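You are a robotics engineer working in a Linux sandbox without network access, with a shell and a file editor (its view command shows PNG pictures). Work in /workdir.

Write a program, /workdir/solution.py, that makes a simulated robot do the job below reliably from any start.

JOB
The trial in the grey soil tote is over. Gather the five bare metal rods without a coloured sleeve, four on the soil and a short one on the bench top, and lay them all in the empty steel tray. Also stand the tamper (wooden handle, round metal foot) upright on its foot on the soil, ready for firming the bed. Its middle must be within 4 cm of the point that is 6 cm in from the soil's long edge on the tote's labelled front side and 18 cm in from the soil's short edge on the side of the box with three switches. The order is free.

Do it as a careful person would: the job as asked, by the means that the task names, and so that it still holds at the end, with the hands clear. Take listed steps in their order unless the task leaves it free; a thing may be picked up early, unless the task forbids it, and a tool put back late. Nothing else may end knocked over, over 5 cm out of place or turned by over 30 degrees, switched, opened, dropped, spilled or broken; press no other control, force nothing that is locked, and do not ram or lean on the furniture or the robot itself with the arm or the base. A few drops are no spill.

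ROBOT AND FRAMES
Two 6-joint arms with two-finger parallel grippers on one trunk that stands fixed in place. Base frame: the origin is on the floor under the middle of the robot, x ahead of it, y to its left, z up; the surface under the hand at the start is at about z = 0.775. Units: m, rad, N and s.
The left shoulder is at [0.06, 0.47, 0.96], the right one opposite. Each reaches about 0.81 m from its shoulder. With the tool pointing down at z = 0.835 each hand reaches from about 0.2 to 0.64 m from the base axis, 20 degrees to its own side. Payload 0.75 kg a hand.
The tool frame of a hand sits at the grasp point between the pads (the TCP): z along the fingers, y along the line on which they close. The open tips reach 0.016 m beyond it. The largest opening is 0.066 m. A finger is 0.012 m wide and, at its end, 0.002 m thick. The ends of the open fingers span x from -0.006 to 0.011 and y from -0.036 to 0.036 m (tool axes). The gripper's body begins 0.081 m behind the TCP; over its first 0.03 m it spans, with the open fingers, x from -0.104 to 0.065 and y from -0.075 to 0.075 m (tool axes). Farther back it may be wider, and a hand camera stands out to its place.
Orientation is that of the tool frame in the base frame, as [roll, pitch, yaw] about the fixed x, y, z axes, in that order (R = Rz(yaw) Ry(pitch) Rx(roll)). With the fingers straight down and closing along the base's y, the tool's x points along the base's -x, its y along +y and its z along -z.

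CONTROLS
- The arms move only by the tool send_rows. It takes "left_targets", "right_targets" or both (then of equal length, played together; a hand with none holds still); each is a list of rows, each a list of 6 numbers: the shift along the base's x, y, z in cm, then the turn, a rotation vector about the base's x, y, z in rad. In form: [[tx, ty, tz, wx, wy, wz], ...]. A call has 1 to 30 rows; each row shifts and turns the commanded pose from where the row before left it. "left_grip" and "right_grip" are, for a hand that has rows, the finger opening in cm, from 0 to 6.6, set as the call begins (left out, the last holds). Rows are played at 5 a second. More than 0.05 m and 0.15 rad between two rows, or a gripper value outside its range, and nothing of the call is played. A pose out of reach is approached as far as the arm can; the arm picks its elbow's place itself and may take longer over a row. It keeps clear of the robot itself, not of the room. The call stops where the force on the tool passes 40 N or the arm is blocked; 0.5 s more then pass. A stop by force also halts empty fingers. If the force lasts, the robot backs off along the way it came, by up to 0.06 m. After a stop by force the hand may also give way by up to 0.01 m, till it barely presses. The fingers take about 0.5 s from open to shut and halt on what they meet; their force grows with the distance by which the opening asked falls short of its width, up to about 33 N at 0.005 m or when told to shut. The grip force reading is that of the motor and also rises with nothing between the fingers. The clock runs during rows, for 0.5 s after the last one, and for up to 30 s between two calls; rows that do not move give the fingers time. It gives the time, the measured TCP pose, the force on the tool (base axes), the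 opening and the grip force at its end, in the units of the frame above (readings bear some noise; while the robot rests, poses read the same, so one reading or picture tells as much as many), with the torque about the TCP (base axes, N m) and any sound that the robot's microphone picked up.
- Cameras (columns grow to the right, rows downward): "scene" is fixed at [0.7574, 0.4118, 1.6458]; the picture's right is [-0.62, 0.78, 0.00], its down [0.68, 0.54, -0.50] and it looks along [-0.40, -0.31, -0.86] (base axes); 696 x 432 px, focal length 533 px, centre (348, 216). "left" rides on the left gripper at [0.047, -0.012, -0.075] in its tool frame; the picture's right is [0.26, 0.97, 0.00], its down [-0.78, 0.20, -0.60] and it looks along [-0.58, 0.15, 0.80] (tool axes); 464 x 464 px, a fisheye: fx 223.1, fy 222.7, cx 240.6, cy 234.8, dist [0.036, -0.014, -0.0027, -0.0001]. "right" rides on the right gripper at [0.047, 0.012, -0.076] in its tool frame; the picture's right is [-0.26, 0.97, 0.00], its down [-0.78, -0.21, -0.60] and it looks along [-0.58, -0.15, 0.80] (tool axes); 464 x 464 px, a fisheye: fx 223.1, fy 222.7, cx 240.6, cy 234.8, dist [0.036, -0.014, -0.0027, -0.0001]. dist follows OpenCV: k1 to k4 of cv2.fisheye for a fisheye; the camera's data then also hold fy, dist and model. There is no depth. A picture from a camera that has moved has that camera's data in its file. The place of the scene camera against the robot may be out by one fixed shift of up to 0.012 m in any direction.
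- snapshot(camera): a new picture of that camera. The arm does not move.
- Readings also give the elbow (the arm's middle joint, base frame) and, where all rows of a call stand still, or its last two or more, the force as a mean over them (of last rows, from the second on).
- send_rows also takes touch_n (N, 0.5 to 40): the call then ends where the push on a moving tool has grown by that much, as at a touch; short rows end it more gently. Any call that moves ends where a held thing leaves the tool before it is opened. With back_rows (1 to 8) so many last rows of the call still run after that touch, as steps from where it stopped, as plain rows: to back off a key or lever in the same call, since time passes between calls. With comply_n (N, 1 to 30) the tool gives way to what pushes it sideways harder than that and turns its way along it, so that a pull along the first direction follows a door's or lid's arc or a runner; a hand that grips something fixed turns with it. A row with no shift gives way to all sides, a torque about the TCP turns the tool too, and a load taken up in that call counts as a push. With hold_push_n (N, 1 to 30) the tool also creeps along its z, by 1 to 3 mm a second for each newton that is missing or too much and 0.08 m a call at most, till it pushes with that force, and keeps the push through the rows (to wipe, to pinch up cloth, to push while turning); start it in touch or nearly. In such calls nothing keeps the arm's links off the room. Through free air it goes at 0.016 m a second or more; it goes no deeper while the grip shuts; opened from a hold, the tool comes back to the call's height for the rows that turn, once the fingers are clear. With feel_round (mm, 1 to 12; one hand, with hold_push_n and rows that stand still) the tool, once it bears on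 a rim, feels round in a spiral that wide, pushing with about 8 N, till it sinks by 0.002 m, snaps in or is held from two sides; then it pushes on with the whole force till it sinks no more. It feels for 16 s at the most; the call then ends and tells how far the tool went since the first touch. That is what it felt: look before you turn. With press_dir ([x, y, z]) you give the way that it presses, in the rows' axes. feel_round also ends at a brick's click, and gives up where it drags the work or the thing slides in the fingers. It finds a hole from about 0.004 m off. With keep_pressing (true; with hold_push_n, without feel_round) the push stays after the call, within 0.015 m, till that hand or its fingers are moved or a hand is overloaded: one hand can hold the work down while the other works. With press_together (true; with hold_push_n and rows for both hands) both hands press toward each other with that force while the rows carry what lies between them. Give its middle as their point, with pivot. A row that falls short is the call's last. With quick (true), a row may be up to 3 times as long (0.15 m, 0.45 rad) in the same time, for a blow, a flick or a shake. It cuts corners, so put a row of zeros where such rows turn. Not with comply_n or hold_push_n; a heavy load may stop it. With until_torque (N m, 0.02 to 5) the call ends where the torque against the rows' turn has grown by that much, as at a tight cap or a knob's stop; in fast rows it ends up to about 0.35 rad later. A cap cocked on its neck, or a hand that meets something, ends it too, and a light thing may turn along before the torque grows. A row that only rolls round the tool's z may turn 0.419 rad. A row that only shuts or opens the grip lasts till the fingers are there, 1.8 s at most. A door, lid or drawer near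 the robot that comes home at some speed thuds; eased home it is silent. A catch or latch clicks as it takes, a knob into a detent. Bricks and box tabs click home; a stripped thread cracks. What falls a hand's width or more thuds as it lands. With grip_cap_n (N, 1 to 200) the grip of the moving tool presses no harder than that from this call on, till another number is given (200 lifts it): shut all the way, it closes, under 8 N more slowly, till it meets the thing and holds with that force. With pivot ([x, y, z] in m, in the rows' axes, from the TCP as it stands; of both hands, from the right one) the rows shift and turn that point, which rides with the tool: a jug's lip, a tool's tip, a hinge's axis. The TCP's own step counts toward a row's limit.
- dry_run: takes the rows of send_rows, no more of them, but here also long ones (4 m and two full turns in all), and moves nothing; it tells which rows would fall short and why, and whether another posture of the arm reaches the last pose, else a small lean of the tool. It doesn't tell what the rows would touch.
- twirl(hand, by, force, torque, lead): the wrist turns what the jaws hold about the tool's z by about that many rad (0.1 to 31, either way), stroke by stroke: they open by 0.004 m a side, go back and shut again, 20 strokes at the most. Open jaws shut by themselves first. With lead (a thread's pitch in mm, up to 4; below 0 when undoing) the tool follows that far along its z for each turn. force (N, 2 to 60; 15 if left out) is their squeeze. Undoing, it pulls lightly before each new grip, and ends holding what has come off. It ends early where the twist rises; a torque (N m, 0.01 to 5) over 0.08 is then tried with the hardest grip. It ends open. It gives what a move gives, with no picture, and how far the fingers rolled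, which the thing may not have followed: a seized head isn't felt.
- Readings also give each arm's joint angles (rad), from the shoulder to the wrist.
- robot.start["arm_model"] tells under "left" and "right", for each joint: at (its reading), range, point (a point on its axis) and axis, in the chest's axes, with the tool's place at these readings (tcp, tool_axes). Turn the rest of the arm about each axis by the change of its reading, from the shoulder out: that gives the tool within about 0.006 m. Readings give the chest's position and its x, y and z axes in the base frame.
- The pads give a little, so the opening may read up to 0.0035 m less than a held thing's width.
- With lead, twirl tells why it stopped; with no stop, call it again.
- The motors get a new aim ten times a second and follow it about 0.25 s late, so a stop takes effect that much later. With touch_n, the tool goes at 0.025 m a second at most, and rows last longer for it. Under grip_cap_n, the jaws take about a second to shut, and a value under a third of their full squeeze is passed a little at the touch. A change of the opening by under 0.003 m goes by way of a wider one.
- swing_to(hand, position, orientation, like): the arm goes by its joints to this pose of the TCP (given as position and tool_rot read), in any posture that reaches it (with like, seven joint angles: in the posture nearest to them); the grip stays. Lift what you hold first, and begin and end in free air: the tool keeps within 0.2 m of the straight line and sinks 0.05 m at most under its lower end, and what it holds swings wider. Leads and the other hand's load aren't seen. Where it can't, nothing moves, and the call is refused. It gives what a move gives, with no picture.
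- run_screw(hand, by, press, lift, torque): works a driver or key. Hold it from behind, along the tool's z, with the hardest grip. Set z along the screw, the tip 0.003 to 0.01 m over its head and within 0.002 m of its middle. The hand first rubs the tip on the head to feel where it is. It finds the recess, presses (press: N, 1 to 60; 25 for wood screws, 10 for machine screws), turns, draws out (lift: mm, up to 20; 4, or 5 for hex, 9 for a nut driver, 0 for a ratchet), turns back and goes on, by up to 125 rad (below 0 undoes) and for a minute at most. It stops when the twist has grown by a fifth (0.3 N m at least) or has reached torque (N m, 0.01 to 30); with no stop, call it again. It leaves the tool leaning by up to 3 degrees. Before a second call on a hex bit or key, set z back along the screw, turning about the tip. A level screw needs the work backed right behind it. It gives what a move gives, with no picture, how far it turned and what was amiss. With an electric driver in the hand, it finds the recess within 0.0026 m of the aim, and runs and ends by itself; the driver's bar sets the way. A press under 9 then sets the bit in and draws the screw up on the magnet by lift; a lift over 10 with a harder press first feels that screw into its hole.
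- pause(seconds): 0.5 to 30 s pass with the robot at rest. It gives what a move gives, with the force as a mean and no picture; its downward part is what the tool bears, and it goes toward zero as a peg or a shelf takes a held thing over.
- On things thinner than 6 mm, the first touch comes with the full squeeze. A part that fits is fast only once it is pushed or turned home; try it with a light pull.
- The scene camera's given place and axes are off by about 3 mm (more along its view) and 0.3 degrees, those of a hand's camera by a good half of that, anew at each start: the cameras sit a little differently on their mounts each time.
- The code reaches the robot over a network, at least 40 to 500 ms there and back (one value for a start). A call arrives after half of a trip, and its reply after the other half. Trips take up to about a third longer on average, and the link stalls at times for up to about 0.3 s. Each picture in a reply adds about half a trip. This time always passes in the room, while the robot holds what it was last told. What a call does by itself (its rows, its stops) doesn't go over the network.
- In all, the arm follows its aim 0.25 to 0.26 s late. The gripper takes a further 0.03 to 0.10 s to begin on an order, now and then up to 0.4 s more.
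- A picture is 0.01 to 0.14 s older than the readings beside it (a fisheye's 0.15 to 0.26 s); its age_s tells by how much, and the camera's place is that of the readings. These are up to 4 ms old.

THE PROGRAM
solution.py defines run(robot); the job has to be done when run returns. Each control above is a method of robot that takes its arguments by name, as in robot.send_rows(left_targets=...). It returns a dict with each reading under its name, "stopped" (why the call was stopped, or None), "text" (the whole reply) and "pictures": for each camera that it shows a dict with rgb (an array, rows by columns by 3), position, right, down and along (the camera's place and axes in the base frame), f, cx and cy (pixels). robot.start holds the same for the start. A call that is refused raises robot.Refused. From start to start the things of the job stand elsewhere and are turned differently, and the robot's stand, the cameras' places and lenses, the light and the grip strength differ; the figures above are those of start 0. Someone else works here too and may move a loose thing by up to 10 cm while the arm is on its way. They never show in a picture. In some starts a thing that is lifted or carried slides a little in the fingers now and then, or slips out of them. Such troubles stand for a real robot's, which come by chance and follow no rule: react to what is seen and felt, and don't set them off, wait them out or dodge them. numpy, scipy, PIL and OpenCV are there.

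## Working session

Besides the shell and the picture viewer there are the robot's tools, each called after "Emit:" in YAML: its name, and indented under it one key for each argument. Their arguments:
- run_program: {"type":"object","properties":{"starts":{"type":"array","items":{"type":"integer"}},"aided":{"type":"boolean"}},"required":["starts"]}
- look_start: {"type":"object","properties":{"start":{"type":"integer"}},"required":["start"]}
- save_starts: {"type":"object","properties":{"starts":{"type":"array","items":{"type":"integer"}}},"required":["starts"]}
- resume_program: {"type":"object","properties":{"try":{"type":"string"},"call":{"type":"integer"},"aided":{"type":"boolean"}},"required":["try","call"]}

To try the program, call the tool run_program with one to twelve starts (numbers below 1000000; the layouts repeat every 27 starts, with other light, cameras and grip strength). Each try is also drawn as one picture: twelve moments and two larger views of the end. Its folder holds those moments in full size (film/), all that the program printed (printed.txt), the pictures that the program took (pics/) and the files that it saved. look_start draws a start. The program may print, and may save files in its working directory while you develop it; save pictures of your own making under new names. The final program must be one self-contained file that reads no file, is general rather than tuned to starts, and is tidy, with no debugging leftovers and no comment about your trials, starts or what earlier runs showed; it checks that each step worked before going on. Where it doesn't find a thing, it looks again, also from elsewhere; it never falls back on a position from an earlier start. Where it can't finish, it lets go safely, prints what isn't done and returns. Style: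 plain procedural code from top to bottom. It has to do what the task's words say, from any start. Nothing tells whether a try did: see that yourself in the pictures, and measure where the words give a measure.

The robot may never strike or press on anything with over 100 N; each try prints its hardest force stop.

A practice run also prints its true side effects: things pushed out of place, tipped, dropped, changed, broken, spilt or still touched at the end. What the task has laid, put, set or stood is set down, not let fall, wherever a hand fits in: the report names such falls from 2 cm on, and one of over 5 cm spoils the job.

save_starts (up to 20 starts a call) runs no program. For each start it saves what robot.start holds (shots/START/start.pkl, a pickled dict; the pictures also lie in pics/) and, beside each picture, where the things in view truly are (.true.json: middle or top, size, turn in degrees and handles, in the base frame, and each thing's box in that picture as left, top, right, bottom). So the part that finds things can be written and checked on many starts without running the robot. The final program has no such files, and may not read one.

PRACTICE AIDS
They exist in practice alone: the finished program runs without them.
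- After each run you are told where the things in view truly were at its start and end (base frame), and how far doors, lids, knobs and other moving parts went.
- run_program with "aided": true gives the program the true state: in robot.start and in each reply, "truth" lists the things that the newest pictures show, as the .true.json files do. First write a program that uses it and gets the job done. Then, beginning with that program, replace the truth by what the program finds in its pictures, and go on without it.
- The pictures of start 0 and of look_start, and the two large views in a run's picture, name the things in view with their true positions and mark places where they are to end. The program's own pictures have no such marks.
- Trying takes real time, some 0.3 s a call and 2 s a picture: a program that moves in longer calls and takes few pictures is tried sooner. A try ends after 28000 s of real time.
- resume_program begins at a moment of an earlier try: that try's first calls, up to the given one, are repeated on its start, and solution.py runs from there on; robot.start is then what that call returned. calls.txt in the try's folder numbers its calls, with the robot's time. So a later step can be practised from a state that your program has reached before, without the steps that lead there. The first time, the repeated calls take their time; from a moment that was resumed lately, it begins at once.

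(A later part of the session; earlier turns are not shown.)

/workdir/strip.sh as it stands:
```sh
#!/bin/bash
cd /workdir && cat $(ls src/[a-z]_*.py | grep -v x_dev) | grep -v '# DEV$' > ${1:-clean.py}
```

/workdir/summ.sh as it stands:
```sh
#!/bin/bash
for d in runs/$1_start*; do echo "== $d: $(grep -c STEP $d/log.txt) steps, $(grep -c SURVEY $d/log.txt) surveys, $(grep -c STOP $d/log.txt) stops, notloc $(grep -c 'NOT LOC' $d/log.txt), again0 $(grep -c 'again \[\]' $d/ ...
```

Emit:
run_program:
  starts: [1030,1039,1042,1007,1016,1025,1037,1045,1051,1054,1057,1010]
  aided: true

```text
start 1030: the program ran to its end; ended at 281 s after 180 calls; force stops 0; side effects: none; picture: runs/031_start1030/film.png
truly, at the start (base frame, m): top metal rod middle [0.622, 0.255, 0.856], turned -87.0 degrees; steel tray top [0.355, 0.115, 0.778], turned 10.0 degrees; thick metal rod middle [0.625, 0.201, 0.857], turned -92.0 degrees; long metal rod middle [0.63, 0.14, 0.858], turned -86.0 degrees; bottom metal rod middle [0.626, 0.107, 0.857], turned -91.0 degrees; short metal rod middle [0.394, -0.067, 0.785], turned -90.0 degrees; soil tamper middle [0.261, -0.104, 0.842], turned -175.0 degrees; near soil patch top [0.605, 0.21, 0.848], turned -90.0 degrees; steel tray middle [0.355, 0.115, 0.787], turned 10.0 degrees; soil probe middle [0.61, 0.55, 0.785], turned 0.0 degrees
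truly, at the end (base frame, m): top metal rod middle [0.253, 0.099, 0.789], turned -172.0 degrees; steel tray top [0.353, 0.119, 0.778], turned 9.0 degrees; thick metal rod middle [0.304, 0.105, 0.79], turned -171.0 degrees; long metal rod middle [0.353, 0.117, 0.79], turned 10.0 degrees; bottom metal rod middle [0.403, 0.125, 0.789], turned 9.0 degrees; short metal rod middle [0.449, 0.124, 0.789], turned -170.0 degrees; soil tamper middle [0.608, 0.205, 0.914], turned -130.0 degrees; near soil patch top [0.605, 0.21, 0.848], turned -90.0 degrees
truly, parts that move: high spot switch turns from -18 (shut) to 18 (open) degrees: 18 at the start, 18 to 18 on the way, 18 at the end; light bar switch turns from -18 (shut) to 18 (open) degrees: 18 at the start, 18 to 18 on the way, 18 at the end
Done: the rods lie in the tray and the tamper stands on the soil.

start 1039: the program ran to its end; ended at 278 s after 166 calls; force stops 0; side effects: none; picture: runs/031_start1039/film.png
truly, at the start (base frame, m): top metal rod middle [0.622, 0.256, 0.856], turned -87.0 degrees; steel tray top [0.366, 0.283, 0.778], turned -58.0 degrees; thick metal rod middle [0.625, 0.201, 0.857], turned -92.0 degrees; long metal rod middle [0.63, 0.14, 0.858], turned -86.0 degrees; bottom metal rod middle [0.626, 0.108, 0.857], turned -91.0 degrees; short metal rod middle [0.394, -0.067, 0.785], turned -90.0 degrees; soil tamper middle [0.356, 0.018, 0.843], turned -74.0 degrees; near soil patch top [0.605, 0.21, 0.848], turned -90.0 degrees; steel tray middle [0.366, 0.283, 0.787], turned -58.0 degrees; sleeved rod middle [0.71, -0.52, 0.855], turned 60.0 degrees; sleeved rod middle [0.71, -0.4, 0.855], turned -40.0 degrees; soil probe middle [0.61, 0.55, 0.785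], turned 0.0 degrees; sleeved rod middle [0.77, -0.46, 0.855], turned -150.0 degrees; high spot switch middle [0.68, 0.629, 0.84], turned to 18.0 degrees (shut -18.0, open 18.0); sleeved rod middle [0.77, -0.52, 0.855], turned -100.0 degrees; rod rack middle [0.74, -0.43, 0.796], turned -90.0 degrees
truly, at the end (base frame, m): top metal rod middle [0.329, 0.33, 0.789], turned -59.0 degrees; steel tray top [0.369, 0.277, 0.778], turned -58.0 degrees; thick metal rod middle [0.368, 0.289, 0.791], turned 120.0 degrees; long metal rod middle [0.311, 0.371, 0.791], turned 122.0 degrees; bottom metal rod middle [0.385, 0.257, 0.789], turned -58.0 degrees; short metal rod middle [0.416, 0.198, 0.789], turned -58.0 degrees; soil tamper middle [0.613, 0.22, 0.914], turned -43.0 degrees; near soil patch top [0.605, 0.21, 0.848], turned -90.0 degrees; steel tray middle [0.369, 0.277, 0.787], turned -58.0 degrees
truly, parts that move: high spot switch turns from -18 (shut) to 18 (open) degrees: 18 at the start, 18 to 18 on the way, 18 at the end; light bar switch turns from -18 (shut) to 18 (open) degrees: 18 at the start, 18 to 18 on the way, 18 at the end
Done: the rods lie in the tray and the tamper stands on the soil.

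start 1042: the program ran to its end; ended at 286 s after 177 calls; force stops 0; side effects: none; picture: runs/031_start1042/film.png
truly, at the start (base frame, m): top metal rod middle [0.622, 0.255, 0.856], turned -87.0 degrees; steel tray top [0.371, 0.259, 0.778], turned -90.0 degrees; thick metal rod middle [0.625, 0.201, 0.857], turned -92.0 degrees; long metal rod middle [0.63, 0.14, 0.858], turned -86.0 degrees; bottom metal rod middle [0.626, 0.107, 0.857], turned -91.0 degrees; short metal rod middle [0.394, -0.067, 0.785], turned -90.0 degrees; soil tamper middle [0.245, -0.101, 0.842], turned -175.0 degrees; near soil patch top [0.605, 0.21, 0.848], turned -90.0 degrees; steel tray middle [0.371, 0.259, 0.787], turned -90.0 degrees; soil probe middle [0.61, 0.55, 0.785], turned 0.0 degrees
truly, at the end (base frame, m): top metal rod middle [0.364, 0.357, 0.789], turned -89.0 degrees; steel tray top [0.371, 0.25, 0.778], turned -90.0 degrees; thick metal rod middle [0.369, 0.308, 0.791], turned -90.0 degrees; long metal rod middle [0.371, 0.25, 0.791], turned 90.0 degrees; bottom metal rod middle [0.368, 0.2, 0.789], turned 90.0 degrees; short metal rod middle [0.37, 0.155, 0.789], turned -90.0 degrees; soil tamper middle [0.608, 0.21, 0.914], turned -126.0 degrees; near soil patch top [0.605, 0.21, 0.848], turned -90.0 degrees; steel tray middle [0.371, 0.25, 0.787], turned -90.0 degrees
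truly, parts that move: light bar switch turns from -18 (shut) to 18 (open) degrees: 18 at the start, 18 to 18 on the way, 18 at the end; high spot switch turns from -18 (shut) to 18 (open) degrees: 18 at the start, 18 to 18 on the way, 18 at the end
Done: the rods lie in the tray and the tamper stands on the soil.

start 1007: the program ran to its end; ended at 297 s after 171 calls; force stops 0; side effects: none; picture: runs/031_start1007/film.png
truly, at the start (base frame, m): top metal rod middle [0.622, 0.255, 0.856], turned -87.0 degrees; steel tray top [0.406, 0.184, 0.778], turned -96.0 degrees; thick metal rod middle [0.625, 0.201, 0.857], turned -92.0 degrees; long metal rod middle [0.63, 0.14, 0.858], turned -86.0 degrees; bottom metal rod middle [0.626, 0.107, 0.857], turned -91.0 degrees; short metal rod middle [0.394, -0.067, 0.785], turned -90.0 degrees; soil tamper middle [0.305, -0.183, 0.842], turned 15.0 degrees; near soil patch top [0.605, 0.21, 0.848], turned -90.0 degrees; steel tray middle [0.406, 0.184, 0.787], turned -96.0 degrees
truly, at the end (base frame, m): top metal rod middle [0.41, 0.279, 0.789], turned -96.0 degrees; steel tray top [0.404, 0.178, 0.778], turned -95.0 degrees; thick metal rod middle [0.41, 0.242, 0.791], turned -96.0 degrees; long metal rod middle [0.399, 0.18, 0.791], turned -96.0 degrees; bottom metal rod middle [0.398, 0.131, 0.789], turned -95.0 degrees; short metal rod middle [0.39, 0.095, 0.789], turned -95.0 degrees; soil tamper middle [0.612, 0.208, 0.915], turned 18.0 degrees; near soil patch top [0.605, 0.21, 0.848], turned -90.0 degrees
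truly, parts that move: high spot switch turns from -18 (shut) to 18 (open) degrees: 18 at the start, 18 to 18 on the way, 18 at the end; light bar switch turns from -18 (shut) to 18 (open) degrees: 18 at the start, 18 to 18 on the way, 18 at the end
Done: the rods lie in the tray and the tamper stands on the soil.

start 1016: the program ran to its end; ended at 297 s after 167 calls; force stops 0; side effects: none; picture: runs/031_start1016/film.png
truly, at the start (base frame, m): top metal rod middle [0.622, 0.306, 0.856], turned -87.0 degrees; steel tray top [0.387, 0.256, 0.778], turned -106.0 degrees; thick metal rod middle [0.625, 0.251, 0.857], turned -92.0 degrees; long metal rod middle [0.63, 0.19, 0.858], turned -86.0 degrees; bottom metal rod middle [0.626, 0.158, 0.857], turned -91.0 degrees; short metal rod middle [0.394, -0.017, 0.785], turned -90.0 degrees; soil tamper middle [0.378, -0.091, 0.842], turned 20.0 degrees; near soil patch top [0.605, 0.26, 0.848], turned -90.0 degrees; steel tray middle [0.387, 0.256, 0.787], turned -106.0 degrees
truly, at the end (base frame, m): top metal rod middle [0.414, 0.353, 0.789], turned -106.0 degrees; steel tray top [0.387, 0.256, 0.778], turned -106.0 degrees; thick metal rod middle [0.399, 0.302, 0.791], turned -106.0 degrees; long metal rod middle [0.376, 0.207, 0.79], turned 74.0 degrees; bottom metal rod middle [0.36, 0.16, 0.789], turned 74.0 degrees; short metal rod middle [0.384, 0.252, 0.789], turned -106.0 degrees; soil tamper middle [0.613, 0.259, 0.914], turned 59.0 degrees; near soil patch top [0.605, 0.26, 0.848], turned -90.0 degrees
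truly, parts that move: high spot switch turns from -18 (shut) to 18 (open) degrees: 18 at the start, 18 to 18 on the way, 18 at the end; light bar switch turns from -18 (shut) to 18 (open) degrees: 18 at the start, 18 to 18 on the way, 18 at the end
Done: the rods lie in the tray and the tamper stands on the soil.

start 1025: the program ran to its end; ended at 279 s after 163 calls; force stops 0; side effects: none; picture: runs/031_start1025/film.png
truly, at the start (base frame, m): top metal rod middle [0.622, 0.256, 0.856], turned -87.0 degrees; steel tray top [0.387, 0.183, 0.778], turned 113.0 degrees; thick metal rod middle [0.625, 0.201, 0.857], turned -92.0 degrees; long metal rod middle [0.63, 0.14, 0.858], turned -86.0 degrees; bottom metal rod middle [0.626, 0.108, 0.857], turned -91.0 degrees; short metal rod middle [0.394, -0.067, 0.785], turned -90.0 degrees; soil tamper middle [0.351, -0.16, 0.842], turned -178.0 degrees; near soil patch top [0.605, 0.21, 0.848], turned -90.0 degrees; steel tray middle [0.387, 0.183, 0.787], turned 113.0 degrees
truly, at the end (base frame, m): top metal rod middle [0.343, 0.269, 0.789], turned -69.0 degrees; steel tray top [0.387, 0.183, 0.778], turned 113.0 degrees; thick metal rod middle [0.371, 0.222, 0.791], turned 112.0 degrees; long metal rod middle [0.388, 0.181, 0.791], turned -66.0 degrees; bottom metal rod middle [0.405, 0.14, 0.789], turned -66.0 degrees; short metal rod middle [0.418, 0.098, 0.789], turned -66.0 degrees; soil tamper middle [0.609, 0.217, 0.914], turned -163.0 degrees; near soil patch top [0.605, 0.21, 0.848], turned -90.0 degrees
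truly, parts that move: high spot switch turns from -18 (shut) to 18 (open) degrees: 18 at the start, 18 to 18 on the way, 18 at the end; light bar switch turns from -18 (shut) to 18 (open) degrees: 18 at the start, 18 to 18 on the way, 18 at the end
Done: the rods lie in the tray and the tamper stands on the soil.

start 1037: the program ran to its end; ended at 363 s after 194 calls; force stops 1, the hardest at 40 N; side effects: none; picture: runs/031_start1037/film.png
truly, at the start (base frame, m): top metal rod middle [0.622, 0.255, 0.856], turned -87.0 degrees; steel tray top [0.325, 0.285, 0.778], turned 101.0 degrees; thick metal rod middle [0.625, 0.201, 0.857], turned -92.0 degrees; long metal rod middle [0.63, 0.14, 0.858], turned -86.0 degrees; bottom metal rod middle [0.626, 0.107, 0.857], turned -91.0 degrees; short metal rod middle [0.394, -0.067, 0.785], turned -90.0 degrees; soil tamper middle [0.39, -0.13, 0.842], turned -1.0 degrees; near soil patch top [0.605, 0.21, 0.848], turned -90.0 degrees; steel tray middle [0.325, 0.285, 0.787], turned 101.0 degrees
truly, at the end (base frame, m): top metal rod middle [0.326, 0.306, 0.789], turned -81.0 degrees; steel tray top [0.325, 0.283, 0.778], turned 101.0 degrees; thick metal rod middle [0.302, 0.369, 0.791], turned 101.0 degrees; long metal rod middle [0.337, 0.23, 0.791], turned 100.0 degrees; bottom metal rod middle [0.345, 0.179, 0.789], turned 99.0 degrees; short metal rod middle [0.327, 0.285, 0.789], turned -79.0 degrees; soil tamper middle [0.61, 0.21, 0.914], turned 19.0 degrees; near soil patch top [0.605, 0.21, 0.848], turned -90.0 degrees; steel tray middle [0.325, 0.283, 0.787], turned 101.0 degrees
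truly, parts that move: light bar switch turns from -18 (shut) to 18 (open) degrees: 18 at the start, 18 to 18 on the way, 18 at the end; high spot switch turns from -18 (shut) to 18 (open) degrees: 18 at the start, 18 to 18 on the way, 18 at the end
Done: the rods lie in the tray and the tamper stands on the soil.

start 1045: the program ran to its end; ended at 280 s after 171 calls; force stops 0; side effects: none; picture: runs/031_start1045/film.png
truly, at the start (base frame, m): top metal rod middle [0.622, 0.306, 0.856], turned -87.0 degrees; steel tray top [0.368, 0.167, 0.778], turned 29.0 degrees; thick metal rod middle [0.625, 0.251, 0.857], turned -92.0 degrees; long metal rod middle [0.63, 0.19, 0.858], turned -86.0 degrees; bottom metal rod middle [0.626, 0.158, 0.857], turned -91.0 degrees; short metal rod middle [0.394, -0.017, 0.785], turned -90.0 degrees; soil tamper middle [0.352, -0.085, 0.842], turned 162.0 degrees; near soil patch top [0.605, 0.26, 0.848], turned -90.0 degrees; steel tray middle [0.368, 0.167, 0.787], turned 29.0 degrees
truly, at the end (base frame, m): top metal rod middle [0.443, 0.209, 0.789], turned -152.0 degrees; steel tray top [0.365, 0.167, 0.778], turned 30.0 degrees; thick metal rod middle [0.391, 0.184, 0.791], turned -151.0 degrees; long metal rod middle [0.329, 0.146, 0.79], turned 30.0 degrees; bottom metal rod middle [0.284, 0.122, 0.789], turned 30.0 degrees; short metal rod middle [0.361, 0.167, 0.789], turned -150.0 degrees; soil tamper middle [0.613, 0.26, 0.914], turned -157.0 degrees; near soil patch top [0.605, 0.26, 0.848], turned -90.0 degrees
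truly, parts that move: high spot switch turns from -18 (shut) to 18 (open) degrees: 18 at the start, 18 to 18 on the way, 18 at the end; light bar switch turns from -18 (shut) to 18 (open) degrees: 18 at the start, 18 to 18 on the way, 18 at the end
Done: the rods lie in the tray and the tamper stands on the soil.

start 1051: the program ran to its end; ended at 319 s after 167 calls; force stops 0; side effects: none; picture: runs/031_start1051/film.png
truly, at the start (base frame, m): top metal rod middle [0.622, 0.255, 0.856], turned -87.0 degrees; steel tray top [0.364, 0.158, 0.778], turned 84.0 degrees; thick metal rod middle [0.625, 0.201, 0.857], turned -92.0 degrees; long metal rod middle [0.63, 0.14, 0.858], turned -86.0 degrees; bottom metal rod middle [0.626, 0.107, 0.857], turned -91.0 degrees; short metal rod middle [0.394, -0.067, 0.785], turned -90.0 degrees; soil tamper middle [0.27, -0.118, 0.842], turned 162.0 degrees; near soil patch top [0.605, 0.21, 0.848], turned -90.0 degrees; steel tray middle [0.364, 0.158, 0.787], turned 84.0 degrees
truly, at the end (base frame, m): top metal rod middle [0.371, 0.277, 0.789], turned -95.0 degrees; steel tray top [0.363, 0.16, 0.778], turned 84.0 degrees; thick metal rod middle [0.373, 0.206, 0.791], turned 85.0 degrees; long metal rod middle [0.369, 0.165, 0.791], turned 83.0 degrees; bottom metal rod middle [0.365, 0.116, 0.789], turned 85.0 degrees; short metal rod middle [0.356, 0.078, 0.789], turned -95.0 degrees; soil tamper middle [0.609, 0.216, 0.914], turned -153.0 degrees; near soil patch top [0.605, 0.21, 0.848], turned -90.0 degrees
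truly, parts that move: high spot switch turns from -18 (shut) to 18 (open) degrees: 18 at the start, 18 to 18 on the way, 18 at the end; light bar switch turns from -18 (shut) to 18 (open) degrees: 18 at the start, 18 to 18 on the way, 18 at the end
Done: the rods lie in the tray and the tamper stands on the soil.

start 1054: the program ran to its end; ended at 330 s after 178 calls; force stops 0; side effects: none; picture: runs/031_start1054/film.png
truly, at the start (base frame, m): top metal rod middle [0.622, 0.306, 0.856], turned -87.0 degrees; steel tray top [0.363, 0.257, 0.778], turned -169.0 degrees; thick metal rod middle [0.625, 0.251, 0.857], turned -92.0 degrees; long metal rod middle [0.63, 0.19, 0.858], turned -86.0 degrees; bottom metal rod middle [0.626, 0.158, 0.857], turned -91.0 degrees; short metal rod middle [0.394, -0.017, 0.785], turned -90.0 degrees; soil tamper middle [0.363, -0.1, 0.842], turned -168.0 degrees; near soil patch top [0.605, 0.26, 0.848], turned -90.0 degrees; steel tray middle [0.363, 0.257, 0.787], turned -169.0 degrees
truly, at the end (base frame, m): top metal rod middle [0.262, 0.232, 0.789], turned 31.0 degrees; steel tray top [0.368, 0.258, 0.778], turned -169.0 degrees; thick metal rod middle [0.303, 0.239, 0.791], turned 19.0 degrees; long metal rod middle [0.339, 0.252, 0.791], turned 162.0 degrees; bottom metal rod middle [0.409, 0.268, 0.789], turned 10.0 degrees; short metal rod middle [0.461, 0.277, 0.789], turned -169.0 degrees; soil tamper middle [0.604, 0.267, 0.914], turned -133.0 degrees; near soil patch top [0.605, 0.26, 0.848], turned -90.0 degrees; steel tray middle [0.368, 0.258, 0.787], turned -169.0 degrees
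truly, parts that move: high spot switch turns from -18 (shut) to 18 (open) degrees: 18 at the start, 18 to 18 on the way, 18 at the end; light bar switch turns from -18 (shut) to 18 (open) degrees: 18 at the start, 18 to 18 on the way, 18 at the end
Done: the rods lie in the tray and the tamper stands on the soil.

start 1057: the program ran to its end; ended at 322 s after 181 calls; force stops 0; side effects: none; picture: runs/031_start1057/film.png
truly, at the start (base frame, m): top metal rod middle [0.622, 0.255, 0.856], turned -87.0 degrees; steel tray top [0.355, 0.115, 0.778], turned 10.0 degrees; thick metal rod middle [0.625, 0.201, 0.857], turned -92.0 degrees; long metal rod middle [0.63, 0.14, 0.858], turned -86.0 degrees; bottom metal rod middle [0.626, 0.107, 0.857], turned -91.0 degrees; short metal rod middle [0.394, -0.067, 0.785], turned -90.0 degrees; soil tamper middle [0.261, -0.104, 0.842], turned -175.0 degrees; near soil patch top [0.605, 0.21, 0.848], turned -90.0 degrees; steel tray middle [0.355, 0.115, 0.787], turned 10.0 degrees
truly, at the end (base frame, m): top metal rod middle [0.252, 0.095, 0.789], turned -172.0 degrees; steel tray top [0.355, 0.118, 0.778], turned 10.0 degrees; thick metal rod middle [0.291, 0.103, 0.791], turned 55.0 degrees; long metal rod middle [0.348, 0.113, 0.791], turned 10.0 degrees; bottom metal rod middle [0.393, 0.125, 0.789], turned 9.0 degrees; short metal rod middle [0.446, 0.131, 0.789], turned -169.0 degrees; soil tamper middle [0.607, 0.211, 0.914], turned -129.0 degrees; near soil patch top [0.605, 0.21, 0.848], turned -90.0 degrees
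truly, parts that move: high spot switch turns from -18 (shut) to 18 (open) degrees: 18 at the start, 18 to 18 on the way, 18 at the end; light bar switch turns from -18 (shut) to 18 (open) degrees: 18 at the start, 18 to 18 on the way, 18 at the end
Done: the rods lie in the tray and the tamper stands on the soil.

start 1010: the program ran to its end; ended at 374 s after 212 calls; force stops 0; side effects: none; picture: runs/031_start1010/film.png
truly, at the start (base frame, m): top metal rod middle [0.622, 0.256, 0.856], turned -87.0 degrees; steel tray top [0.325, 0.285, 0.778], turned 101.0 degrees; thick metal rod middle [0.625, 0.201, 0.857], turned -92.0 degrees; long metal rod middle [0.63, 0.14, 0.858], turned -86.0 degrees; bottom metal rod middle [0.626, 0.108, 0.857], turned -91.0 degrees; short metal rod middle [0.394, -0.067, 0.785], turned -90.0 degrees; soil tamper middle [0.39, -0.13, 0.842], turned -1.0 degrees; near soil patch top [0.605, 0.21, 0.848], turned -90.0 degrees; steel tray middle [0.325, 0.285, 0.787], turned 101.0 degrees
truly, at the end (base frame, m): top metal rod middle [0.323, 0.322, 0.789], turned 92.0 degrees; steel tray top [0.324, 0.285, 0.778], turned 101.0 degrees; thick metal rod middle [0.312, 0.377, 0.791], turned 100.0 degrees; long metal rod middle [0.341, 0.235, 0.79], turned 100.0 degrees; bottom metal rod middle [0.346, 0.189, 0.789], turned 100.0 degrees; short metal rod middle [0.326, 0.291, 0.789], turned -80.0 degrees; soil tamper middle [0.608, 0.213, 0.914], turned 3.0 degrees; near soil patch top [0.605, 0.21, 0.848], turned -90.0 degrees; steel tray middle [0.324, 0.285, 0.787], turned 101.0 degrees
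truly, parts that move: high spot switch turns from -18 (shut) to 18 (open) degrees: 18 at the start, 18 to 18 on the way, 18 at the end; light bar switch turns from -18 (shut) to 18 (open) degrees: 18 at the start, 18 to 18 on the way, 18 at the end
Done: the rods lie in the tray and the tamper stands on the soil.
```

```bash
cd /workdir; ./summ.sh 031; echo; grep -n "STEP\|lay\|TRUE\|down\|in tray" runs/031_start1057/log.txt | cut -c1-200 | sed -n 1,90p
```

```text
== runs/031_start1007: 6 steps, 1 surveys, 0 stops, notloc 0, again0 0,    tote [ 0.733  0.089 -0.002] 0.39 
== runs/031_start1010: 6 steps, 2 surveys, 0 stops, notloc 0, again0 0,    tote [ 0.736  0.099 -0.002] 0.65 
== runs/031_start1016: 6 steps, 1 surveys, 0 stops, notloc 0, again0 0,    tote [0.736 0.146 0.002] 0.51 
== runs/031_start1025: 6 steps, 1 surveys, 0 stops, notloc 0, again0 0,    tote [0.738 0.107 0.005] 0.41 
== runs/031_start1030: 6 steps, 1 surveys, 0 stops, notloc 1, again0 0,    tote [0.745 0.09  0.005] 0.54 
== runs/031_start1037: 6 steps, 1 surveys, 1 stops, notloc 0, again0 0,    tote [0.735 0.093 0.002] 0.63 
248:  283.3 l n2 [391 -75 797] [  0 -10  26] L0.565 F [-5 12  0] g25.1  STOP row 1 (left hand): the force on the tool passed its limit a 
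== runs/031_start1039: 6 steps, 1 surveys, 0 stops, notloc 0, again0 0,    tote [0.731 0.099 0.005] 0.94 
== runs/031_start1042: 6 steps, 1 surveys, 0 stops, notloc 0, again0 0,    tote [0.732 0.105 0.005] 0.45 
== runs/031_start1045: 6 steps, 1 surveys, 0 stops, notloc 0, again0 0,    tote [0.739 0.147 0.002] 0.43 
== runs/031_start1051: 6 steps, 1 surveys, 0 stops, notloc 0, again0 0,    tote [0.751 0.097 0.   ] 0.51 
== runs/031_start1054: 7 steps, 2 surveys, 0 stops, notloc 1, again0 0,    tote [0.734 0.152 0.005] 0.52 
== runs/031_start1057: 6 steps, 1 surveys, 0 stops, notloc 0, again0 0,    tote [0.735 0.102 0.   ] 0.57 

1:          TRUE top metal rod [622. 255. 856. -87.  87.]
2:          TRUE thick metal rod [625. 201. 857. -92.  89.]
3:          TRUE long metal rod [630. 140. 858. -86.  90.]
4:          TRUE bottom metal rod [626. 107. 857. -91.  90.]
5:          TRUE short metal rod [394. -67. 785. -90.  90.]
6:          TRUE soil tamper [ 261. -104.  842. -175.    0.]
7:          TRUE steel tray [355. 115. 787.  10.   0.]
19:   in tray [] []
20:STEP left (613 261 2 L128 w11 s0.91 ny g0.848) [ 0.617  0.262  0.867  0.027 -0.09   0.25 ] 0.11
22:          TRUE soil probe [610. 550. 785.   0.   0.]
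23:          TRUE hand rake [843. 495. 796.   0.   0.]
30:   down [-1.7 -1.5 -4.   7.4 -2.5 -0.2]
33:          TRUE top metal rod [624. 255. 896. -87.  86.]
35:          TRUE top metal rod [625. 252. 921. -87.  87.]
37:          TRUE top metal rod [626. 253. 942. -86.  89.]
39:          TRUE top metal rod [ 385.   96. 1015. -175.   69.]
41:          TRUE top metal rod [ 381.   88. 1005. -177.   67.]
43:          TRUE top metal rod [362.  82. 997. 177.  65.]
46:   lay [ 0.248  0.104  0.798 -1.398 -0.15   0.301] 0.13
48:          TRUE top metal rod [ 257.  100.  858. -170.   86.]
50:          TRUE top metal rod [ 258.   92.  839. -171.   90.]
52:          TRUE top metal rod [ 255.   97.  820. -172.   88.]
54:          TRUE top metal rod [ 259.   92.  792. -171.   89.]
55:   down [ 0.5 -3.5 -0.7 -0.8  0.5 16. ]
58:          TRUE top metal rod [ 263.   93.  789. -172.   88.]
59:          TRUE steel tray [358. 115. 787.  10.   0.]
61:          TRUE top metal rod [ 253.   93.  789. -173.   88.]
66:   in tray ['(242 103 102 L125 w0 s0.84 yy g0.778)'] [True]
67:STEP left (618 209 -4 L128 w10 s0.85 yy g0.848) [ 0.624  0.21   0.868 -0.075 -0.09   0.35 ] 0.31
76:   down [-1.1 -0.9 -1.4 -3.4  2.7  0.3]
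79:          TRUE thick metal rod [628. 196. 904. -92.  88.]
81:          TRUE thick metal rod [632. 190. 923. -91.  92.]
83:          TRUE thick metal rod [629. 195. 947. -91.  94.]
85:          TRUE thick metal rod [ 383.   94. 1005. -171.   67.]
87:          TRUE thick metal rod [ 360.   82. 1002. -178.   64.]
90:   lay [ 0.298  0.114  0.798 -1.396 -0.15   0.352] 0.33
92:          TRUE thick metal rod [ 300.  110.  865. -168.   89.]
94:          TRUE thick metal rod [ 309.  104.  834. -169.   92.]
96:          TRUE thick metal rod [ 308.  109.  819. -170.   90.]
98:          TRUE thick metal rod [ 310.  105.  790. -170.   88.]
99:   down [ 3.3 -1.5 -1.1 10.4  5.1 17.3]
103:          TRUE thick metal rod [292. 102. 791.  27.  88.]
108:   in tray ['(242 101 102 L125 w0 s0.86 yy g0.778)', '(280 114 105 L125 w0 s0.86 yy g0.778)'] [True, True]
109:STEP left (623 146 4 L148 w12 s0.93 ny g0.848) [ 0.615  0.146  0.865 -3.064  0.09  -0.55 ] 0.56
121:   down [-0.4  1.2 -2.5  0.7 -8.7 -3.6]
124:          TRUE long metal rod [634. 134. 901. -87.  89.]
126:          TRUE long metal rod [636. 133. 925. -86.  91.]
128:          TRUE long metal rod [635. 133. 943. -86.  92.]
130:          TRUE long metal rod [ 383.   89. 1022.   -3.   71.]
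132:          TRUE long metal rod [379.  83. 975.  -1.  65.]
134:          TRUE long metal rod [382.  85. 989.  -2.  63.]
136:          TRUE long metal rod [362.  85. 995.   5.  65.]
139:   lay [ 0.346  0.11   0.794 -1.406  0.    -0.551] 0.55
141:          TRUE long metal rod [350. 118. 888.   8.  87.]
143:          TRUE long metal rod [349. 119. 863.  10.  91.]
145:          TRUE long metal rod [354. 113. 825.   9.  90.]
147:          TRUE long metal rod [354. 113. 790.  10.  88.]
148:   down [ 1.8 -3.  -0.6  5.7  7.6  5. ]
157:   in tray ['(280 114 105 L125 w0 s0.87 yy g0.778)', '(242 103 102 L125 w0 s0.86 yy g0.778)', '(343 129 99 L125 w0 s0.71 yy g0.778)'] [True, True, True]
158:STEP left (619 114 -1 L136 w11 s0.90 ny g0.848) [ 0.614  0.115  0.864 -3.167  0.09  -0.6  ] 0.76
171:   down [-0.9 -0.1 -7.8  1.3 -9.6  7.7]
174:          TRUE bottom metal rod [631. 106. 896. -92.  89.]
176:          TRUE bottom metal rod [636. 104. 937. -91.  94.]
178:          TRUE bottom metal rod [ 378.   86. 1025.   -3.   68.]
180:          TRUE bottom metal rod [379.  80. 978.  -2.  62.]
182:          TRUE bottom metal rod [380.  83. 996.  -2.  60.]
184:          TRUE bottom metal rod [ 360.   83. 1000.    5.   62.]
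187:   lay [ 0.392  0.122  0.796 -1.408  0.15  -0.492] 0.81
189:          TRUE bottom metal rod [396. 124. 890.   8.  82.]
191:          TRUE bottom metal rod [396. 128. 865.   8.  84.]
193:          TRUE bottom metal rod [399. 125. 829.   8.  84.]
195:          TRUE bottom metal rod [399. 125. 793.   9.  85.]
196:   down [ 1.8 -1.  -0.4  8.4 11.9  4.6]
199:          TRUE thick metal rod [291. 102. 791.  40.  88.]
200:          TRUE long metal rod [349. 112. 791.  10.  88.]
201:          TRUE bottom metal rod [409. 127. 789.   8.  88.]
203:          TRUE bottom metal rod [393. 124. 789.   9.  88.]
204:          TRUE steel tray [355. 117. 787.  10.   0.]
211:   in tray ['(280 114 105 L125 w0 s0.87 yy g0.778)', '(242 105 102 L125 w0 s0.85 yy g0.778)', '(386 124 99 L125 w0 s0.79 yy g0.778)', '(338 134 99 L125 w0 s0.72 yy g0.778)'] [True, True, True, Tru
212:STEP left (384 -61 0 L112 w13 s0.95 yy g0.775) [ 0.395 -0.059  0.796  0.001 -0.27   0.3  ] 0.58
220:   down [ 1.   0.3  3.4  4.9 -1.2  7.6]
223:          TRUE short metal rod [389. -62. 803. -90.  88.]
225:          TRUE short metal rod [390. -68. 845. -90.  88.]
227:          TRUE short metal rod [ 359.   89. 1030. -174.   61.]
229:          TRUE short metal rod [ 357.   93.  990. -174.   58.]
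231:          TRUE short metal rod [ 354.   94. 1000. -174.   59.]
234:   lay [ 0.438  0.13   0.797 -1.396  0.     0.453] 0.86
236:          TRUE short metal rod [ 439.  130.  881. -167.   93.]
238:          TRUE short metal rod [ 442.  138.  855. -170.   90.]
240:          TRUE short metal rod [ 447.  134.  819. -170.   90.]
```

View /workdir/runs/031_start1057/film.png

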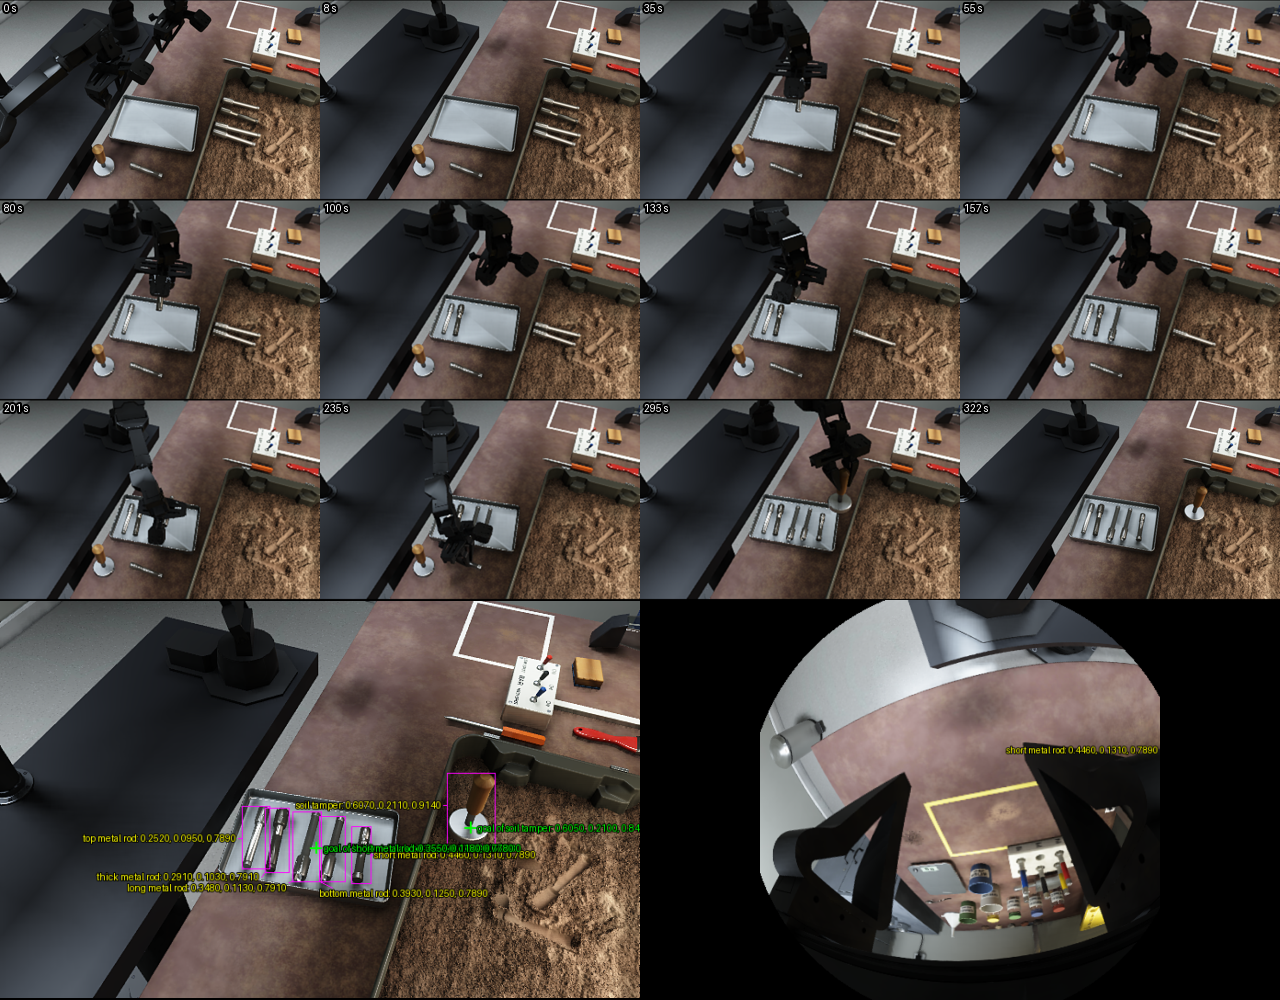

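```bash
cd /workdir; grep -n "STEP\|SURVEY\|in tray\|NOT LOC\|slipped\|   tray\|tamper" runs/031_start1054/log.txt | cut -c1-230; cat runs/031_start1054/printed.txt; echo; grep -n "STEP\|SURVEY\|in tray\|NOT LOC\|   tray\|   tamper" runs/031_start1010/log.txt | cut -c1-260
```

```text
6:          TRUE soil tamper [ 363. -100.  842. -168.    0.]
12:   tray [0.354 0.256 0.205] 0.67
13:   tamper ([ 355. -104.  775.] [0. 0. 1.]) 0.775 0.8
19:   in tray [] []
20:STEP left (613 306 2 L128 w11 s0.98 ny g0.848) [ 0.617  0.306  0.866  0.028 -0.     0.2  ] 0.05
47:   tray [0.354 0.257 0.2  ] 0.51
65:   tray [0.358 0.256 0.195] 0.69
66:   in tray ['(251 236 105 L125 w0 s0.84 yy g0.778)'] [True]
67:STEP left (616 257 -6 L130 w10 s0.95 ny g0.848) [ 0.619  0.258  0.868 -0.1   -0.09   0.3  ] 0.19
92:      look5 off [-8.9  4.9  1.1] slack [-1.6 -2.  -0.9] 9 NOT LOCATED
93:   tray [0.363 0.266 0.203] 0.5
113:   tray [0.358 0.256 0.195] 0.67
114:   in tray ['(292 237 105 L125 w0 s0.92 yy g0.778)', '(252 234 105 L125 w0 s0.85 yy g0.778)'] [True, True]
115:STEP left (623 191 7 L148 w13 s0.96 ny g0.848) [ 0.611  0.19   0.865 -3.021  0.09  -0.45 ] 0.49
139:   tray [0.358 0.257 0.193] 0.61
157:   tray [0.359 0.256 0.193] 0.63
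158:   in tray ['(293 237 108 L125 w0 s0.89 yy g0.778)', '(333 231 96 L125 w0 s0.80 yy g0.778)', '(250 240 105 L125 w0 s0.79 yy g0.778)'] [True, True, True]
159:STEP left (619 161 -1 L138 w11 s0.97 ny g0.848) [ 0.611  0.161  0.865 -3.15   0.09  -0.5  ] 0.56
180:   tray [0.359 0.256 0.195] 0.68
197:   tray [0.36  0.256 0.19 ] 0.61
198:   in tray ['(401 259 102 L125 w0 s0.91 yy g0.778)', '(292 238 105 L125 w0 s0.89 yy g0.778)', '(333 233 96 L125 w0 s0.82 yy g0.778)', '(251 238 105 L125 w0 s0.80 yy g0.778)'] [True, True, True, True]
199:STEP left (386 -17 -0 L112 w13 s0.98 ny g0.775) [ 0.384 -0.015  0.793 -0.005 -0.18   0.05 ] 0.38
221:   tray [0.359 0.256 0.198] 0.49
241:   tray [0.358 0.256 0.195] 0.63
242:   in tray ['(401 263 102 L125 w0 s0.90 yy g0.778)', '(293 236 108 L125 w0 s0.90 yy g0.778)', '(451 275 102 L125 w0 s0.88 yy g0.778)', '(331 235 99 L125 w0 s0.82 yy g0.778)', '(250 238 105 L125 w0 s0.81 yy g0.778)'] [True, Tru
243:STEP left tamper [ 0.357 -0.108  0.873 -1.097  0.     0.6  ] 0.19
246:   tamper ([ 355. -104.  775.] [0. 0. 1.]) 0.775 0.85
248:          TRUE soil tamper [ 358.  -40.  843. -168.    0.]
253:          TRUE soil tamper [ 353.  -39.  843. -174.    0.]
256:SURVEY
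261:   tray [0.358 0.256 0.203] 0.64
262:   tamper ([341. -37. 775.] [0. 0. 1.]) 0.775 0.81
263:   in tray ['(289 248 105 L125 w0 s0.84 yy g0.778)', '(451 279 99 L125 w0 s0.81 yy g0.778)', '(248 246 105 L125 w0 s0.76 yy g0.778)', '(401 260 102 L125 w0 s0.76 yy g0.778)', '(327 266 96 L125 w0 s0.69 yy g0.778)'] [True, True
264:STEP left tamper [ 0.343 -0.041  0.873 -1.065  0.     0.5  ] 0.12
267:   tamper ([344. -43. 775.] [0. 0. 1.]) 0.775 0.85
274:          TRUE soil tamper [ 348.  -34.  850. -174.    3.]
276:          TRUE soil tamper [ 352.  -42.  882. -174.    1.]
279:          TRUE soil tamper [ 353.  -45.  909. -174.    1.]
281:          TRUE soil tamper [ 498.  132. 1016. -151.    1.]
283:          TRUE soil tamper [ 602.  270. 1009. -133.    3.]
285:          TRUE soil tamper [ 603.  270.  983. -133.    0.]
288:          TRUE soil tamper [ 602.  268.  950. -133.    1.]
290:          TRUE soil tamper [ 604.  267.  914. -133.    0.]
296:   tamper ([595. 269. 848.] [0. 0. 1.]) 0.848 0.88
297:SURVEY
302:   tray [0.358 0.256 0.203] 0.64
303:   tamper ([596. 272. 848.] [0. 0. 1.]) 0.848 0.85
304:   in tray ['(287 255 105 L125 w0 s0.84 yy g0.778)', '(451 279 99 L125 w0 s0.82 yy g0.778)', '(401 260 102 L125 w0 s0.77 yy g0.778)', '(248 245 105 L125 w0 s0.75 yy g0.778)', '(327 266 96 L125 w0 s0.69 yy g0.778)'] [True, True
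Done: the rods lie in the tray and the tamper stands on the soil.

12:   tray [ 0.32   0.289 -1.398] 0.72
13:   tamper ([ 382. -128.  775.] [0. 0. 1.]) 0.775 0.88
19:   in tray [] []
20:STEP left (617 260 4 L128 w14 s0.99 ny g0.848) [ 0.619  0.26   0.867  0.075 -0.     0.3  ] 0.12
46:   tray [ 0.318  0.289 -1.388] 0.54
63:   tray [ 0.319  0.289 -1.388] 0.61
64:   in tray [] [False]
65:SURVEY
68:   tray [ 0.319  0.289 -1.393] 0.72
69:   tamper ([ 382. -128.  775.] [0. 0. 1.]) 0.775 0.88
74:   in tray [] [False]
77:   tray [ 0.319  0.29  -1.388] 0.51
78:   in tray [] [False]
93:   tray [ 0.319  0.29  -1.388] 0.68
94:   in tray ['(319 314 9 L125 w0 s0.84 yy g0.778)'] [True]
95:STEP left (620 205 -2 L132 w14 s0.97 yy g0.848) [ 0.613  0.205  0.864 -3.168 -0.    -0.4  ] 0.42
122:   tray [ 0.32   0.289 -1.395] 0.53
138:   tray [ 0.319  0.29  -1.39 ] 0.62
139:   in tray ['(305 382 12 L125 w0 s0.76 yy g0.778)'] [True, True]
140:STEP left (624 144 5 L148 w16 s0.99 nn g0.848) [ 0.612  0.143  0.865 -3.062  0.09  -0.55 ] 0.63
166:   tray [ 0.32   0.289 -1.4  ] 0.47
182:   tray [ 0.319  0.289 -1.388] 0.63
183:   in tray ['(310 384 12 L125 w0 s0.73 yy g0.778)', '(324 237 9 L125 w0 s0.49 yy g0.778)'] [True, True, True]
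184:STEP left (623 111 -1 L143 w17 s1.00 ny g0.848) [ 0.619  0.112  0.865 -3.156  0.18  -0.6  ] 0.97
210:   tray [ 0.32   0.289 -1.398] 0.47
226:   tray [ 0.318  0.29  -1.398] 0.64
227:   in tray ['(335 191 9 L125 w0 s0.72 yy g0.778)', '(312 385 12 L125 w0 s0.63 yy g0.778)', '(322 237 9 L125 w0 s0.43 yy g0.778)'] [True, True, True, True]
228:STEP left tamper [ 0.384 -0.132  0.874 -0.927  0.     0.8  ] 0.44
231:   tamper ([ 382. -131.  775.] [0. 0. 1.]) 0.775 0.88
264:   tamper ([602. 217. 848.] [0. 0. 1.]) 0.848 0.84
265:STEP left (388 -64 1 L116 w14 s0.97 yy g0.775) [ 0.398 -0.062  0.796  0.009 -0.27   0.35 ] 0.62
290:   tray [ 0.319  0.289 -1.398] 0.45
309:   tray [ 0.318  0.29  -1.388] 0.63
310:   in tray ['(334 191 9 L125 w0 s0.73 yy g0.778)', '(312 384 12 L125 w0 s0.68 yy g0.778)', '(320 236 9 L125 w0 s0.43 yy g0.778)'] [True, True, True, True, False]
311:SURVEY
314:   tray [ 0.318  0.289 -1.392] 0.73
315:   tamper ([608. 216. 848.] [0. 0. 1.]) 0.848 0.73
316:   in tray ['(357 195 12 L125 w0 s0.57 yy g0.778)', '(359 243 12 L125 w0 s0.52 yy g0.778)', '(322 385 9 L125 w0 s0.40 yy g0.778)', '(318 300 0 L125 w0 s0.38 yy g0.778)'] [True, True, True, True, False]
319:   tray [ 0.318  0.29  -1.388] 0.54
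320:   in tray ['(332 191 9 L125 w0 s0.57 yy g0.778)'] [True, True, True, True, False]
331:   tray [ 0.319  0.29  -1.385] 0.67
332:   in tray ['(306 381 12 L125 w0 s0.93 yy g0.778)', '(316 327 6 L125 w0 s0.84 yy g0.778)', '(320 296 9 L125 w0 s0.81 yy g0.778)', '(332 240 12 L125 w0 s0.80 yy g0.778)', '(346 193 9 L125 w0 s0.77 yy g0.778)'] [True, True, True, True, True]
```

```bash
cd /workdir; ./strip.sh; cp clean.py solution.py; grep -n -i "dev\b\|dev_\|log(\|truth\|pickle\|open(\|start0\|trial " solution.py | grep -v "np.log(" | head; wc -l solution.py; md5sum solution.py; rm -rf exp/src_final1; cp -r src exp/src_final1
```

```text
1580 solution.py
3687a9056d5151d6086fad640e8ce1da  solution.py
```

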